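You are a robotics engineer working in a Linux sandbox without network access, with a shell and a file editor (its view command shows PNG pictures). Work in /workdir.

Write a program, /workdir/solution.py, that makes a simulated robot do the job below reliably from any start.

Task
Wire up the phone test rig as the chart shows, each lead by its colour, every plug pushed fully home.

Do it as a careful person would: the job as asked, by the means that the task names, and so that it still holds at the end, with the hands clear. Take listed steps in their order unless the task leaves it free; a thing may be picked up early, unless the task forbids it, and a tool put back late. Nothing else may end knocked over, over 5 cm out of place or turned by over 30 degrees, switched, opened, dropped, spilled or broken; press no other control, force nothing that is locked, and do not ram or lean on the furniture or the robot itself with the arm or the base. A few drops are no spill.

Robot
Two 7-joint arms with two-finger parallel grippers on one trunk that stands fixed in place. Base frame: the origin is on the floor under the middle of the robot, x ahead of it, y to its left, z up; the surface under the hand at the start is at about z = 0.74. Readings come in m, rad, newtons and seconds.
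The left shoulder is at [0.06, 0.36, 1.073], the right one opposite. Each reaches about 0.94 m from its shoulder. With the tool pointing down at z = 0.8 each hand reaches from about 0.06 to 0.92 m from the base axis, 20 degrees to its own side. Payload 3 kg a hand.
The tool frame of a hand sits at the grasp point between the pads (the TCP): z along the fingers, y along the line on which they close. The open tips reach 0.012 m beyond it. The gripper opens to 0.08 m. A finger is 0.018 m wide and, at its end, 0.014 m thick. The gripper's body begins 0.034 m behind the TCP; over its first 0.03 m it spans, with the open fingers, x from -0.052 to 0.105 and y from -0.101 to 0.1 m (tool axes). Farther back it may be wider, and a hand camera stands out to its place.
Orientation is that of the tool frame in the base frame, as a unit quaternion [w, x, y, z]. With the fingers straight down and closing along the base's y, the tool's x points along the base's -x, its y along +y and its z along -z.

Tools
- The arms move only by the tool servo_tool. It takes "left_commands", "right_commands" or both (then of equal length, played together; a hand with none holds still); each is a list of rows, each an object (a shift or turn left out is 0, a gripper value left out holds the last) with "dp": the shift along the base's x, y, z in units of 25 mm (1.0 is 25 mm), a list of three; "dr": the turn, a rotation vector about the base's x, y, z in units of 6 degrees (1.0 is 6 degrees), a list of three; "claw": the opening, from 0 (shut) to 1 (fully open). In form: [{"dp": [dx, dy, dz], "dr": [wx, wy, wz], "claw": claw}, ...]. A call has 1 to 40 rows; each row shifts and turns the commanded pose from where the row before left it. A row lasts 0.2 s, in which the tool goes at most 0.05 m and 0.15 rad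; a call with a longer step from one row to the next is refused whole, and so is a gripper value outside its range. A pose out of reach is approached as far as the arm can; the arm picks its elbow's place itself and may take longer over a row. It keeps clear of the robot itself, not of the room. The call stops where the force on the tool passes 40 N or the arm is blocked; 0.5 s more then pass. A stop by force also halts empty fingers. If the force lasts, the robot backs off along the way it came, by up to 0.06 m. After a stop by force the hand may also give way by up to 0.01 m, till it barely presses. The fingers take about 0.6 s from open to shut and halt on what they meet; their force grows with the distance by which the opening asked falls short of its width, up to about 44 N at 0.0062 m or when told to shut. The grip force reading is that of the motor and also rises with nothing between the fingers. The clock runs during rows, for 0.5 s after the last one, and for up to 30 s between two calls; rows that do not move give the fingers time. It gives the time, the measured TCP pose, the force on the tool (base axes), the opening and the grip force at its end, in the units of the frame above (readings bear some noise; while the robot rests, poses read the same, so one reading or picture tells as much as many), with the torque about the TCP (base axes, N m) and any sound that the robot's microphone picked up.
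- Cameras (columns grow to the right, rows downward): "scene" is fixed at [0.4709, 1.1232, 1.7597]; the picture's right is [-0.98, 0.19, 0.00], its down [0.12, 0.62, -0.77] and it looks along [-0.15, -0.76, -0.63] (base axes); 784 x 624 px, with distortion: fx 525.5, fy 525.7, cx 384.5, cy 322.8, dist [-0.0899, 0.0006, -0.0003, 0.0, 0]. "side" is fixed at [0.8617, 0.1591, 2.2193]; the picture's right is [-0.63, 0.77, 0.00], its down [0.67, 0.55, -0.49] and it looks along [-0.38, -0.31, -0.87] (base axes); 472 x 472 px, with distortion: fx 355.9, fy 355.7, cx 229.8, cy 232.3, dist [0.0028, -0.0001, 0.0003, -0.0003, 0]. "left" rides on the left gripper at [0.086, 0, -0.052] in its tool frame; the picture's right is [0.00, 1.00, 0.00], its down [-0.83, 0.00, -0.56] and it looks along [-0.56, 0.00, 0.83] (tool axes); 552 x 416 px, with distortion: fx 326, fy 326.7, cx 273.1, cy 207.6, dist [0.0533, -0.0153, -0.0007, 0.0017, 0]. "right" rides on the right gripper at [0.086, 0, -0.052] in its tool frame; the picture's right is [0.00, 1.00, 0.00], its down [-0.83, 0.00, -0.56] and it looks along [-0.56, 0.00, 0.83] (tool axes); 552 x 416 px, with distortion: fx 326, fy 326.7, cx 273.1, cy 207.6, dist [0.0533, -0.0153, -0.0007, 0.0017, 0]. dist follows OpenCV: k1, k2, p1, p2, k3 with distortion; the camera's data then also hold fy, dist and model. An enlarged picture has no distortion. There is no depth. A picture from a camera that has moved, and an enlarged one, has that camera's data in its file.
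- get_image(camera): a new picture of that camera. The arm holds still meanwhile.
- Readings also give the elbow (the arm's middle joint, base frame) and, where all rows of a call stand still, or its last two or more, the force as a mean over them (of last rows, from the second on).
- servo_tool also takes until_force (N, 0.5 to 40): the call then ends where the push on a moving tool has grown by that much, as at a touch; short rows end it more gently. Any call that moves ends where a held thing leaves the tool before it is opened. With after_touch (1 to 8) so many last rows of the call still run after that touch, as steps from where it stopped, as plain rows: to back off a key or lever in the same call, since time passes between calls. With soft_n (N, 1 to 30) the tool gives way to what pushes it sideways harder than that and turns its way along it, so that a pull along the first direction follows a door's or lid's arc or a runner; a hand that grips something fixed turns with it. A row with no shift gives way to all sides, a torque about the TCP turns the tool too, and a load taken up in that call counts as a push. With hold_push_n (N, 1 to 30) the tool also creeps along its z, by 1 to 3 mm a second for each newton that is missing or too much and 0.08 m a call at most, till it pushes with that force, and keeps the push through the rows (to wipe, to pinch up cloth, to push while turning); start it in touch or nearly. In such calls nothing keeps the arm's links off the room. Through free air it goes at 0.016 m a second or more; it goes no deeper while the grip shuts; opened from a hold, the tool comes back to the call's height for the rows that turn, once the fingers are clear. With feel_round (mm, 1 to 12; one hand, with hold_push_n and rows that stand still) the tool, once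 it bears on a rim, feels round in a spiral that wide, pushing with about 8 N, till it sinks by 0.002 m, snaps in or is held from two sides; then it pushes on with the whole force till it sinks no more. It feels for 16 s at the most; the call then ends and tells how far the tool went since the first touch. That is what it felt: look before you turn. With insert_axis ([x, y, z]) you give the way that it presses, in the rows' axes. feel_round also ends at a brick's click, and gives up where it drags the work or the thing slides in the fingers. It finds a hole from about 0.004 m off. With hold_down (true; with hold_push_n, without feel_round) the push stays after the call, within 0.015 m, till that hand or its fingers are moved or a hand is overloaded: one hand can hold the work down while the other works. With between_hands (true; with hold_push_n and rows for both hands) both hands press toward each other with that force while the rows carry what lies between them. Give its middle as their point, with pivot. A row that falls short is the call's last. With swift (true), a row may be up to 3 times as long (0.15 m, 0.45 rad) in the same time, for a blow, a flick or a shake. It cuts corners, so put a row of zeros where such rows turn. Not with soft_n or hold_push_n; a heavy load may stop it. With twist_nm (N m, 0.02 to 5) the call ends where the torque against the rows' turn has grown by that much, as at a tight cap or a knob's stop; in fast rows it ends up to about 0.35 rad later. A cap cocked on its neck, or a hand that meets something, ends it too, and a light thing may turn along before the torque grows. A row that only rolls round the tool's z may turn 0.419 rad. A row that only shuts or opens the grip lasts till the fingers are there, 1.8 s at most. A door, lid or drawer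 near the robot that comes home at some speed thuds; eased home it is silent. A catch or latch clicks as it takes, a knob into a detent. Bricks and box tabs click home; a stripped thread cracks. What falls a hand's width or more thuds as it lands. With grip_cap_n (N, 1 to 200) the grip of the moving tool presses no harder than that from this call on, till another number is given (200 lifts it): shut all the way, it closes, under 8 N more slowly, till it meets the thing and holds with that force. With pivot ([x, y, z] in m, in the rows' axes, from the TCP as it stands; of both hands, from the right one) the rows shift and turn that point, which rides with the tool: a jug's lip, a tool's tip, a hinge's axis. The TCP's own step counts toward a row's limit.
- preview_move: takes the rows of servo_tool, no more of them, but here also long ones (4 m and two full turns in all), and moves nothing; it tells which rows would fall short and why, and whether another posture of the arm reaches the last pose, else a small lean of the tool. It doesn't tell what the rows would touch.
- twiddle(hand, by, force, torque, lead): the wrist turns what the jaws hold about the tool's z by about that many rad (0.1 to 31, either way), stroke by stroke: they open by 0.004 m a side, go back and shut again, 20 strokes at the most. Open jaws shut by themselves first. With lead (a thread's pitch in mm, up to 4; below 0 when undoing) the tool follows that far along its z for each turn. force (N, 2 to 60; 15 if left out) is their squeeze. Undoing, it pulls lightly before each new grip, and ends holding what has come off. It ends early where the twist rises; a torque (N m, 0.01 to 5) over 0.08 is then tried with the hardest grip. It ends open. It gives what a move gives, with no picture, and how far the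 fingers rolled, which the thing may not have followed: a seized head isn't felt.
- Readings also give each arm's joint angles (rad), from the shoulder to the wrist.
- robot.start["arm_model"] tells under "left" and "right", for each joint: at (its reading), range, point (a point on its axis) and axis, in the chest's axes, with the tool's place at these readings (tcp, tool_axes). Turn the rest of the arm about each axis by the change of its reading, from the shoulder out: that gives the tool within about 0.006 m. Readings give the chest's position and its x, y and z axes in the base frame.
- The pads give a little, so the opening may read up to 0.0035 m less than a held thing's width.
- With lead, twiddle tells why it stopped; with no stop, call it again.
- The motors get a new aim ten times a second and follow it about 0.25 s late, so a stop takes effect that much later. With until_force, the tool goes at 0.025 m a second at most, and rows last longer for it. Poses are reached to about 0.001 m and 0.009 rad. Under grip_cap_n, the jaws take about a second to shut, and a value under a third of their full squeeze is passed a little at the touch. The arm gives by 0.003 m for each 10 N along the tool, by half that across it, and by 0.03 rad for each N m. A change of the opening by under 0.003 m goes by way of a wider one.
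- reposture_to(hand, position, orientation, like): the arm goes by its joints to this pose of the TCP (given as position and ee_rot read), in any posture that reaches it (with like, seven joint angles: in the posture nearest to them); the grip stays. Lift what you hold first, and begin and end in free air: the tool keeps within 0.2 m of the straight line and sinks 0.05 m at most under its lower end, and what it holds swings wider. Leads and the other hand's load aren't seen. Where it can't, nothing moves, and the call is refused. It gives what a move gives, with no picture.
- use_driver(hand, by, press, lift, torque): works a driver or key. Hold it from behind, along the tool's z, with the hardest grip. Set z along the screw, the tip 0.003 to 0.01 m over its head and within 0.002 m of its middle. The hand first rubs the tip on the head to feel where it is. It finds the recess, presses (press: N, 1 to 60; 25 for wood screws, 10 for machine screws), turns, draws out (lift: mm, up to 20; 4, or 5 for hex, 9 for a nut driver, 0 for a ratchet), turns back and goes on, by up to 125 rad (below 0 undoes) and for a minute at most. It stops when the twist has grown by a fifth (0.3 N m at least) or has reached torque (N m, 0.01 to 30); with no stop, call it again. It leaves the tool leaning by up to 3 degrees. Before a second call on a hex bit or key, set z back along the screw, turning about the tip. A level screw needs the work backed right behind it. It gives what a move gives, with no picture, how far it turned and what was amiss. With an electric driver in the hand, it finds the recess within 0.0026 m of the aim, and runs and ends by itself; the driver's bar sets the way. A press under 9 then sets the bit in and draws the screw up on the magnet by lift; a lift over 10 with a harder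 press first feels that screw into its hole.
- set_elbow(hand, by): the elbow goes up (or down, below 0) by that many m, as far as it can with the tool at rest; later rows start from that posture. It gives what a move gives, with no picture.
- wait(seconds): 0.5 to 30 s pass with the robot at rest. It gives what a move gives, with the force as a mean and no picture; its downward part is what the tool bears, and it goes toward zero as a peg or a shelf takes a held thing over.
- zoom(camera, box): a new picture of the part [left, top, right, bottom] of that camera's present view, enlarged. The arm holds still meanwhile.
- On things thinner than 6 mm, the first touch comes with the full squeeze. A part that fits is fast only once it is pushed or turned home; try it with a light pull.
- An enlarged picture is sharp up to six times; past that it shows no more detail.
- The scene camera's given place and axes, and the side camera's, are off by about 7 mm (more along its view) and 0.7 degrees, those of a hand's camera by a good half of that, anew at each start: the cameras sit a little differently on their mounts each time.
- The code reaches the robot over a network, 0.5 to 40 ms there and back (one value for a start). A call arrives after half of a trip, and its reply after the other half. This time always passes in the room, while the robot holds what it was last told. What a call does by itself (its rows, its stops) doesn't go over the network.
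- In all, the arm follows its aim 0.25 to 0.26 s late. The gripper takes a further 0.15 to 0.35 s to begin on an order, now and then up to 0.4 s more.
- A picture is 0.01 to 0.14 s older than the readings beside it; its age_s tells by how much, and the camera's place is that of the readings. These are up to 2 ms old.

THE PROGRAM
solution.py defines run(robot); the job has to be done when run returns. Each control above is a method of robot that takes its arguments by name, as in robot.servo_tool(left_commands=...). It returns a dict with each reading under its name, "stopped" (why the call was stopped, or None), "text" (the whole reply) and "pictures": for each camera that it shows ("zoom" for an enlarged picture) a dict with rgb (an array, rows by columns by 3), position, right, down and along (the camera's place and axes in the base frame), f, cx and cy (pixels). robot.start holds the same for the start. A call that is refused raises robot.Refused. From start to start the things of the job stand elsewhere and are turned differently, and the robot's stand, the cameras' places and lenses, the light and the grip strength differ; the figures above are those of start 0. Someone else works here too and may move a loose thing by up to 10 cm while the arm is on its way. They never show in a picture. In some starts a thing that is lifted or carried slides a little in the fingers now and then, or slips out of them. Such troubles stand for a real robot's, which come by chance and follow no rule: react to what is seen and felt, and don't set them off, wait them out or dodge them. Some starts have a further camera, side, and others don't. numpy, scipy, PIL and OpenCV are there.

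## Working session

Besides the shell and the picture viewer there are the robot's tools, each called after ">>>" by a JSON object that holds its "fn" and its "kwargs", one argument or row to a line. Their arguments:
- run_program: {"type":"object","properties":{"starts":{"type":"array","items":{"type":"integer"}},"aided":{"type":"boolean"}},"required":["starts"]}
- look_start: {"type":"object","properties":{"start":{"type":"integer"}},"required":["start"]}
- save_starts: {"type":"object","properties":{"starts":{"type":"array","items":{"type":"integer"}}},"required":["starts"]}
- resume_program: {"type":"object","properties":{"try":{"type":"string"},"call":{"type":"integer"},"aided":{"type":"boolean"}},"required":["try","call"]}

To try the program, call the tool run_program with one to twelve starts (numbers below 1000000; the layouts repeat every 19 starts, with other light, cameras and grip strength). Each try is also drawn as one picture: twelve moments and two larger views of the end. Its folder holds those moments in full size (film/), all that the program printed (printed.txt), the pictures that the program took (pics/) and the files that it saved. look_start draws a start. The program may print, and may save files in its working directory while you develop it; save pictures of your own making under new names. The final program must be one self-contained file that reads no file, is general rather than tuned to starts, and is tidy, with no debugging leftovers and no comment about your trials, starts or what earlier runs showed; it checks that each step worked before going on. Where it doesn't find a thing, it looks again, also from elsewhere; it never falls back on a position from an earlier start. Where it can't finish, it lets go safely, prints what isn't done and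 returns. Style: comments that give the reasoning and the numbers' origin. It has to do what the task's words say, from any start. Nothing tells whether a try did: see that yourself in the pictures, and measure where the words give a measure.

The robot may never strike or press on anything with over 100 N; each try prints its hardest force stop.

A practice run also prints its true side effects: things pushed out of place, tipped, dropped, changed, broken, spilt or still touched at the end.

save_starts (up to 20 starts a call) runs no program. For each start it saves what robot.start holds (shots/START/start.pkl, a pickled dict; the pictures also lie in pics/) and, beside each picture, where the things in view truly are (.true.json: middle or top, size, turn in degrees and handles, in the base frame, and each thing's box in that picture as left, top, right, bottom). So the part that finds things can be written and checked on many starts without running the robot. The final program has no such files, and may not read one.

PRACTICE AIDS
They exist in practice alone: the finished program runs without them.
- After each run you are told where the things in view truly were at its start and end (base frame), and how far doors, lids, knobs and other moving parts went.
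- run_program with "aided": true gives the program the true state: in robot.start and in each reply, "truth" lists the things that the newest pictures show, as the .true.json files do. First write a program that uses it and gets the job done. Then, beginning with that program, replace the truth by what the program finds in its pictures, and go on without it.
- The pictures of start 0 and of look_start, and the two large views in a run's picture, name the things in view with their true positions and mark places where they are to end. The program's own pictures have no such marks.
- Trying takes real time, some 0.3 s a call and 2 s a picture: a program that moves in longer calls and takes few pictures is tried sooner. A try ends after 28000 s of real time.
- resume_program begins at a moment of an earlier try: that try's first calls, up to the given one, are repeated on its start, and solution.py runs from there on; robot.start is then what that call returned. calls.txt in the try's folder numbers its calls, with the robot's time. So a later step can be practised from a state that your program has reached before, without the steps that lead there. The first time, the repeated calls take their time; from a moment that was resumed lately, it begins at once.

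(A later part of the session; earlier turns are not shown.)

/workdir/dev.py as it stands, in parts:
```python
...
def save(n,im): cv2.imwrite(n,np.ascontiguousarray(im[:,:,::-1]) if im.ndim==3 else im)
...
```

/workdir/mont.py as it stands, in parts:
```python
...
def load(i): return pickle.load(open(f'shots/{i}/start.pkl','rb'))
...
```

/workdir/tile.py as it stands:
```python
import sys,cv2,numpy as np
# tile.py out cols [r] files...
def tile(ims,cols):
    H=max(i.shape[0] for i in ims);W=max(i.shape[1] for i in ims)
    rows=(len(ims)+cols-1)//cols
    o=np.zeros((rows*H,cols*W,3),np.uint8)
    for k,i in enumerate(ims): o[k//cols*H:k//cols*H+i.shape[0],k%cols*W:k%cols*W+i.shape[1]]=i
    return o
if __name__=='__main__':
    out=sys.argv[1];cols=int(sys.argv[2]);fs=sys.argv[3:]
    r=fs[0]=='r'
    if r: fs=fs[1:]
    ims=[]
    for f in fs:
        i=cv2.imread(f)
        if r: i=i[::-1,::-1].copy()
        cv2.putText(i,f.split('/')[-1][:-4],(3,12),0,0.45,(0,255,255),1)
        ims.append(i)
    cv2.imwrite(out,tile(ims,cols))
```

```bash
cd /workdir; rm -f v/a.png; cat > t45.py <<'E'
# last inspection pictures of final-build runs (no log): the last six close views before the end
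import glob,json,sys,cv2,numpy as np
from PIL import Image
rows=[]
for run in sys.argv[1:]:
    fs=sorted(glob.glob(f'runs/{run}/pics/*_zoom.png'),key=lambda f:int(f.split('/')[-1].split('_')[0]))[-6:]
    parts=[]
    for f in fs:
        im=np.array(Image.open(f).convert('RGB')); j=json.load(open(f[:-3]+'json'))
        parts.append(cv2.resize(im[20:300,50:502],(280,173),interpolation=cv2.INTER_AREA)[:135])
    im=np.clip(np.hstack(parts)*1.15,0,255).astype(np.uint8); cv2.putText(im,run[4:],(2,130),0,.5,(255,255,0),1); rows.append(im)
Image.fromarray(np.vstack(rows)).save('v/a.png')
E
python3 t45.py $(cd runs; ls -d 036_*); head -5 runs/036_start221/calls.txt; grep -c thud runs/036_*/calls.txt
```

```text
1 4.5 s reposture_to
2 7.5 s reposture_to
3 8.6 s servo_tool
4 9.6 s wait
5 9.6 s get_image
runs/036_start212/calls.txt:0
runs/036_start213/calls.txt:0
runs/036_start214/calls.txt:0
runs/036_start215/calls.txt:0
runs/036_start216/calls.txt:0
runs/036_start217/calls.txt:0
runs/036_start218/calls.txt:0
runs/036_start219/calls.txt:0
runs/036_start220/calls.txt:0
runs/036_start221/calls.txt:0
runs/036_start222/calls.txt:0
runs/036_start223/calls.txt:0
```

View /workdir/v/a.png

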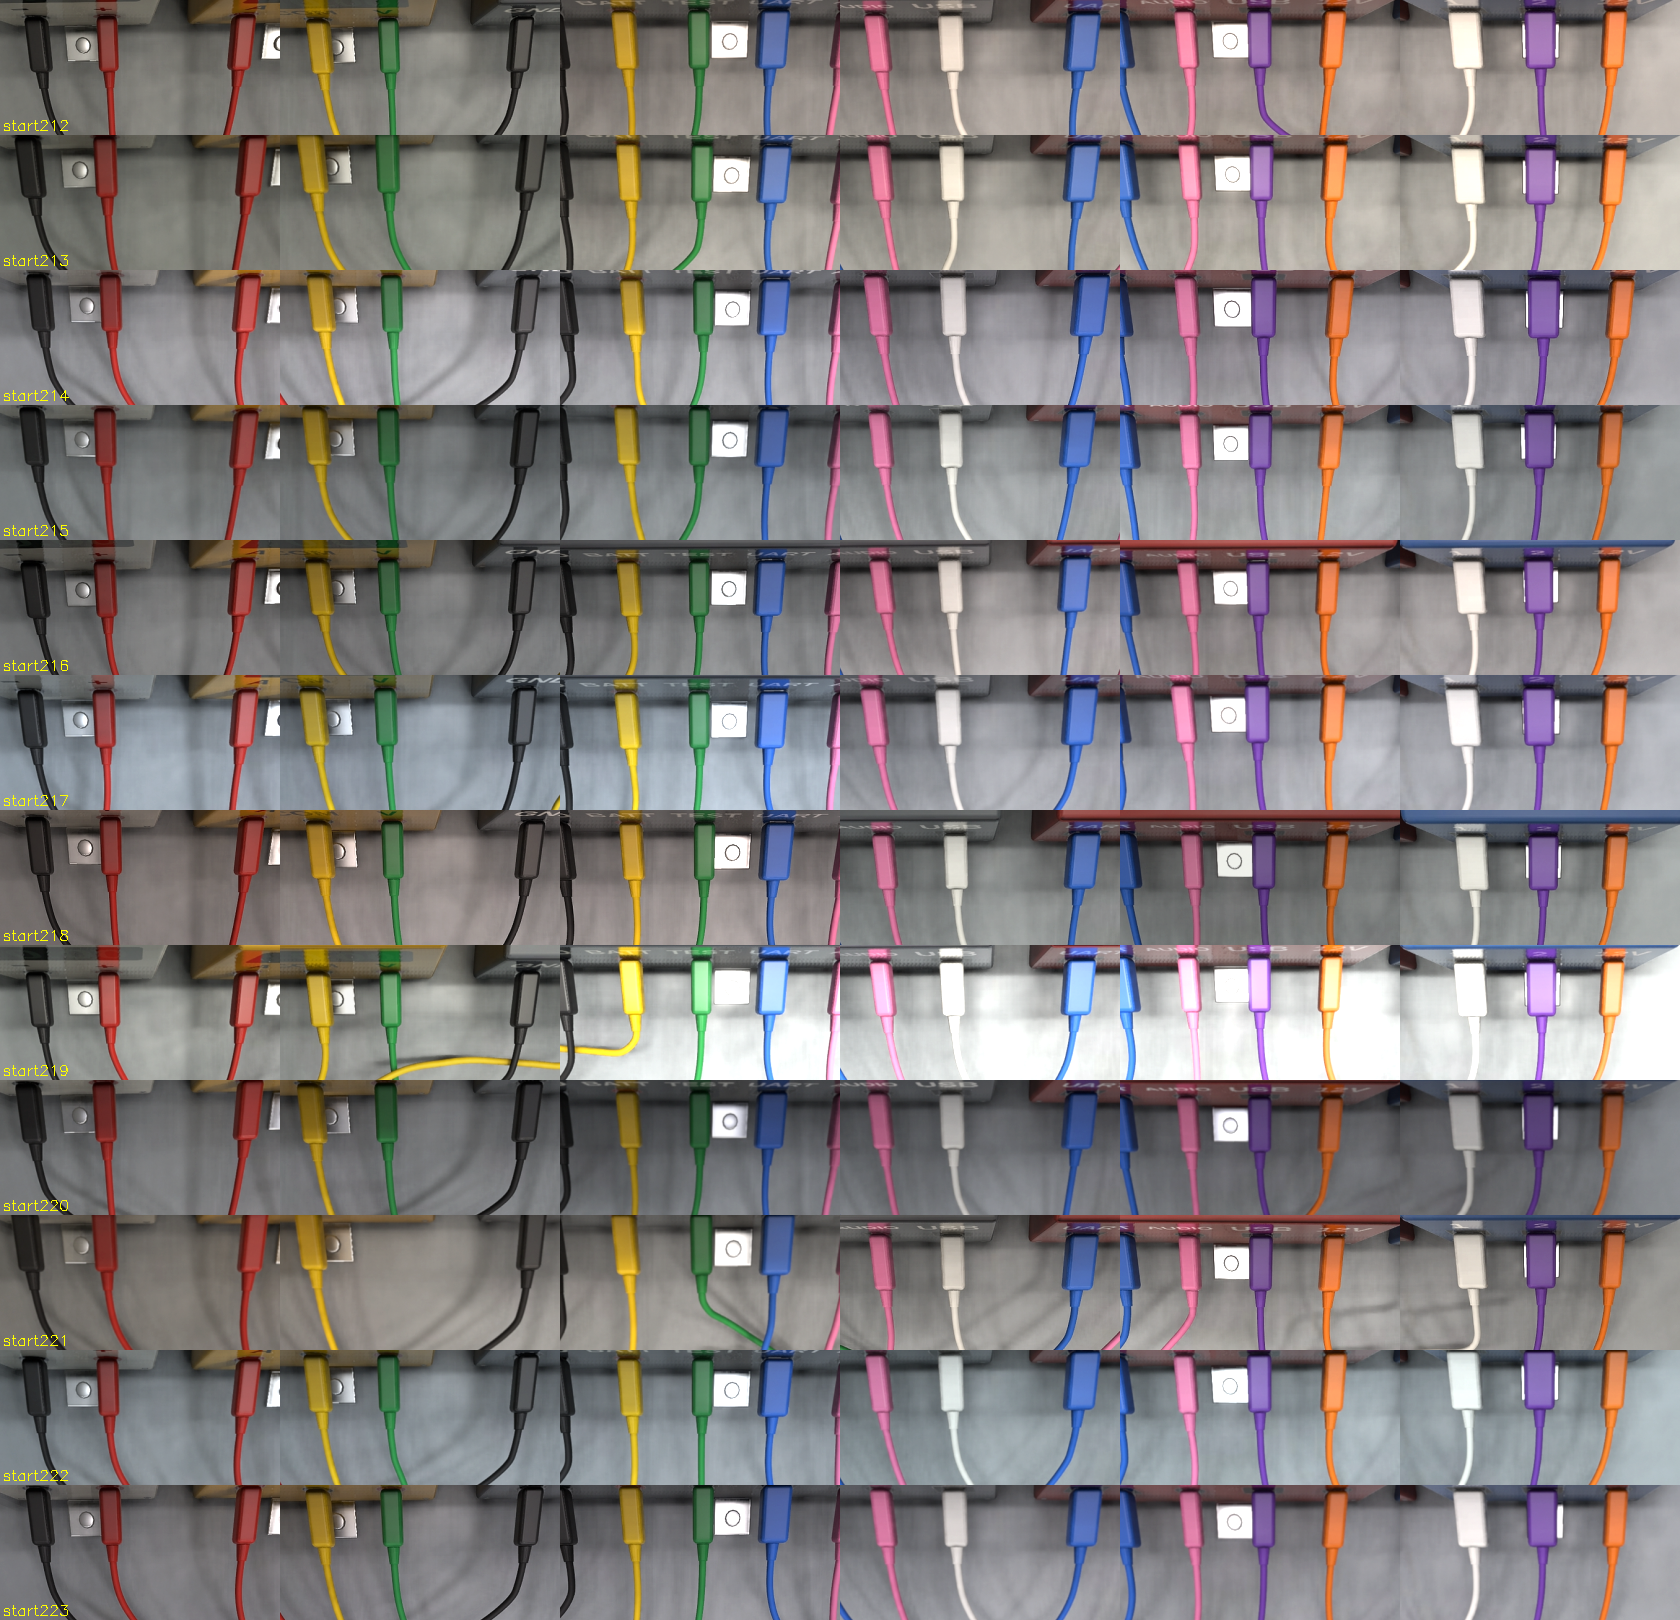

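View /workdir/runs/036_start221/film.png

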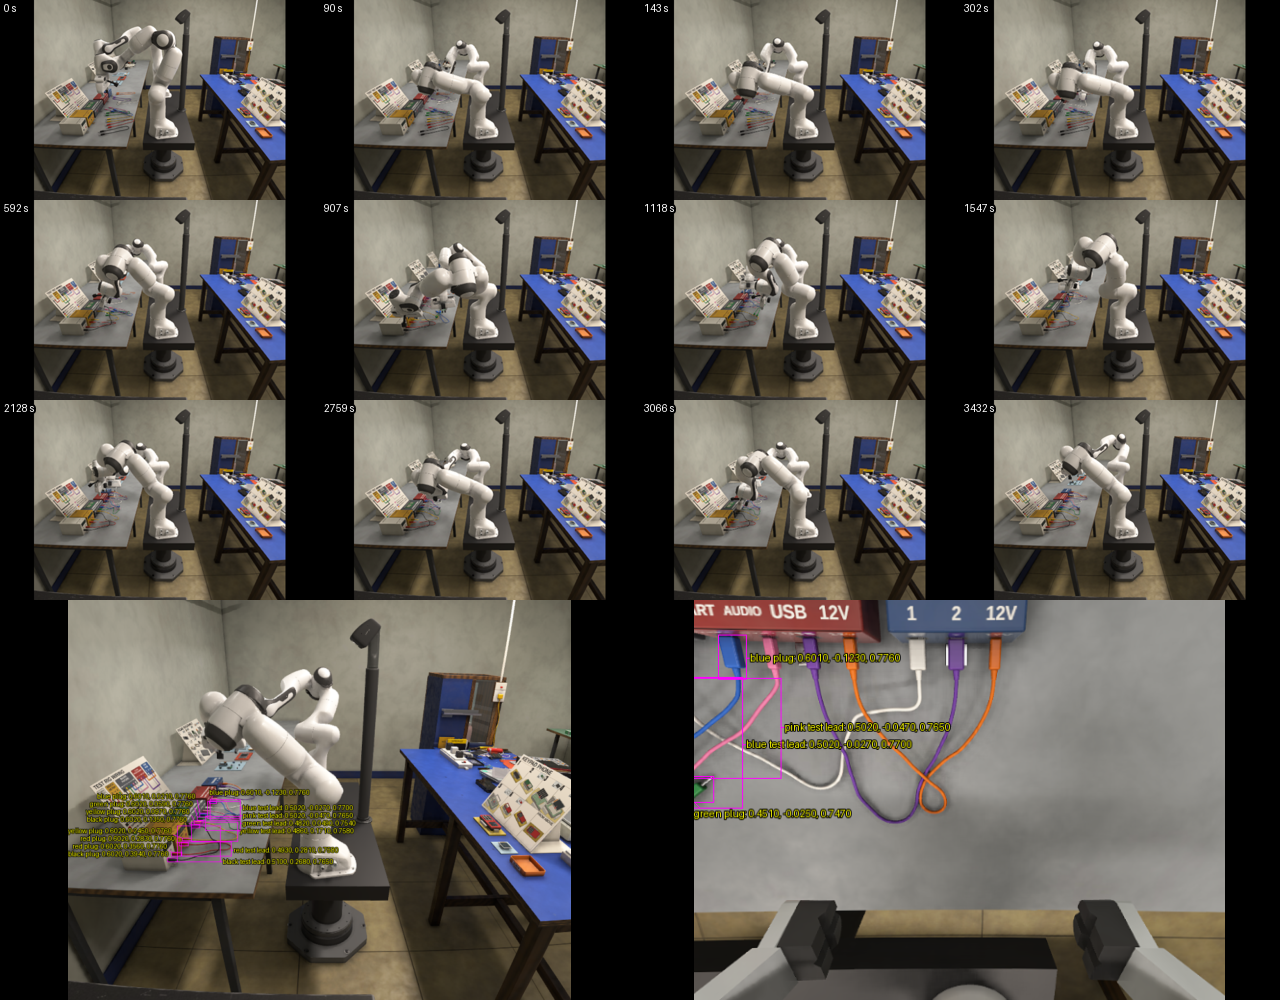

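```bash
cd /workdir; rm -f v/a.png; cat > t46.py <<'E'
import glob,json,sys,cv2,numpy as np
from PIL import Image
from tile import tile
run='runs/036_start221'
T={int(l.split()[0]):float(l.split()[1]) for l in open(run+'/calls.txt')}
fs=[]
for f in sorted(glob.glob(run+'/pics/*_left.png')+glob.glob(run+'/pics/*_right.png'),key=lambda f:int(f.split('/')[-1].split('_')[0])):
    j=json.load(open(f[:-3]+'json')); n=int(f.split('/')[-1].split('_')[0])
    if n and abs(j['position'][2]-1.0)<0.015 and j['position'][0]<0.6 and -0.1<j['position'][1]<0.25: fs.append((n,f))
print(len(fs),json.load(open(fs[0][1][:-3]+'json')).keys()); print([(n,int(T.get(n,0))) for n,f in fs])
ims=[]
for t in map(float,sys.argv[1:]):
    n,f=min(fs,key=lambda x:abs(T.get(x[0],0)-t)); im=np.clip(np.array(Image.open(f).convert('RGB'))[:330]*1.25,0,255).astype(np.uint8)
    cv2.putText(im,'%d t%d'%(n,T[n]),(2,320),0,.6,(255,255,0),2); ims.append(im)
Image.fromarray(tile(ims,3)).save('v/a.png')
E
python3 t46.py 700 900 1100 1300 1500 1700 1900 2100 2300 2450 2600 2750
```

```text
105 dict_keys(['position', 'right', 'down', 'along', 'f', 'cx', 'cy', 'fy', 'dist', 'model', 'age_s'])
[(52, 59), (254, 399), (281, 451), (412, 690), (438, 733), (444, 755), (447, 760), (450, 763), (453, 765), (463, 778), (467, 784), (499, 827), (502, 832), (505, 836), (509, 846), (518, 865), (544, 907), (573, 956), (602, 1000), (629, 1057), (632, 1060), (645, 1090), (651, 1104), (684, 1163), (715, 1214), (740, 1263), (746, 1274), (807, 1362), (815, 1374), (839, 1410), (846, 1432), (856, 1443), (863, 1452), (873, 1464), (880, 1473), (912, 1557), (916, 1566), (919, 1571), (922, 1575), (932, 1586), (940, 1594), (1006, 1697), (1009, 1700), (1019, 1710), (1042, 1740), (1067, 1770), (1081, 1799), (1103, 1864), (1117, 1882), (1183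, 1968), (1187, 1972), (1197, 1984), (1201, 1990), (1205, 1998), (1228, 2039), (1232, 2045), (1236, 2051), (1240, 2057), (1248, 2066), (1256, 2086), (1291, 2144), (1295, 2156), (1298, 2161), (1301, 2172), (1308, 2186), (1340, 2237), (1379, 2288), (1383, 2294), (1387, 2301), (1410, 2370), (1415, 2379), (1418, 2382), (1421, 2385), (1428, 2396), (1515, 2510), (1519, 2515), (1529, 2523), (1533, 2528), (1537, 2534), (1541, 2544), (1545, 2552), (1571, 2593), (1575, 2596), (1591, 2613), (1595, 2618), (1599, 2625), (1630, 2684), (1634, 2689), (1650, 2705), (1654, 2712), (1658, 2720), (1691, 2762), (1695, 2770), (1708, 2783), (1717, 2796), (1738, 2825), (1742, 2831), (1745, 2833), (1748, 2836), (1755, 2847), (1774, 2906), (1778, 2912), (1781, 2932), (1784, 2938), (1791, 2945)]
```

View /workdir/v/a.png

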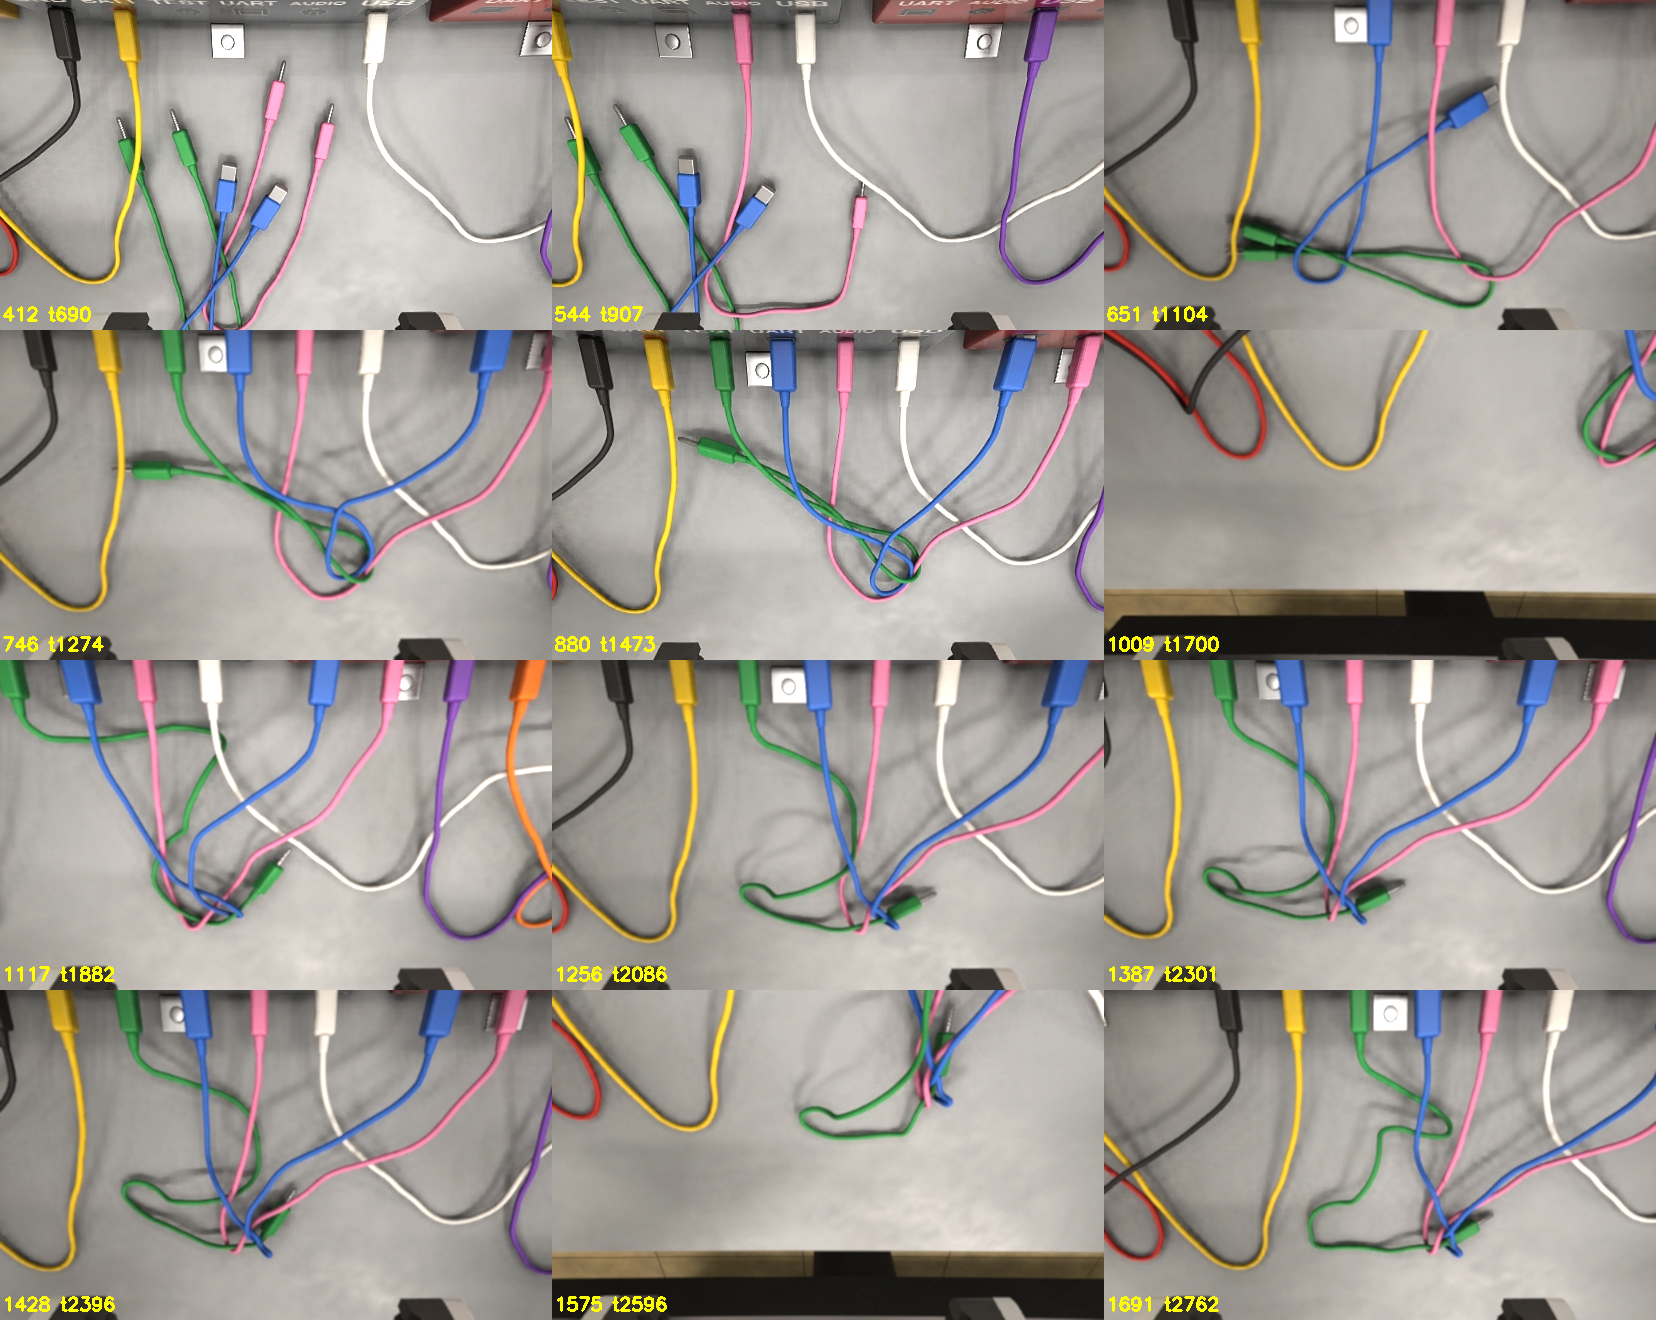

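```bash
cd /workdir; md5sum solution.py sol_036_final.py runs/036_start212/*.py 2>/dev/null; ls runs/036_start212; cat runs/036_*/calls.txt | awk '{$1="";$2="";$3="";print}' | sort | uniq -c | sort -rn | head; for f in runs/032_*/log.txt; do a=$(grep -c "TROUBLE.*held thing left" $f); b=$(grep "^   \." $f | grep thud | awk '{print $2}' | sort -u | wc -l); [ $((a+b)) -gt 0 ] && echo $f slips $a thuds $b; done
```

```text
c429a6355a7509c1765074c863bc93fa  solution.py
c429a6355a7509c1765074c863bc93fa  sol_036_final.py
c429a6355a7509c1765074c863bc93fa  runs/036_start212/solution.py
calls.txt
film
film.png
pics
printed.txt
solution.py
   7994    servo_tool
   2013    wait
   1302    get_image
    944    zoom
    273    reposture_to
runs/032_start206/log.txt slips 1 thuds 1
runs/032_start207/log.txt slips 1 thuds 0
runs/032_start210/log.txt slips 0 thuds 1
```

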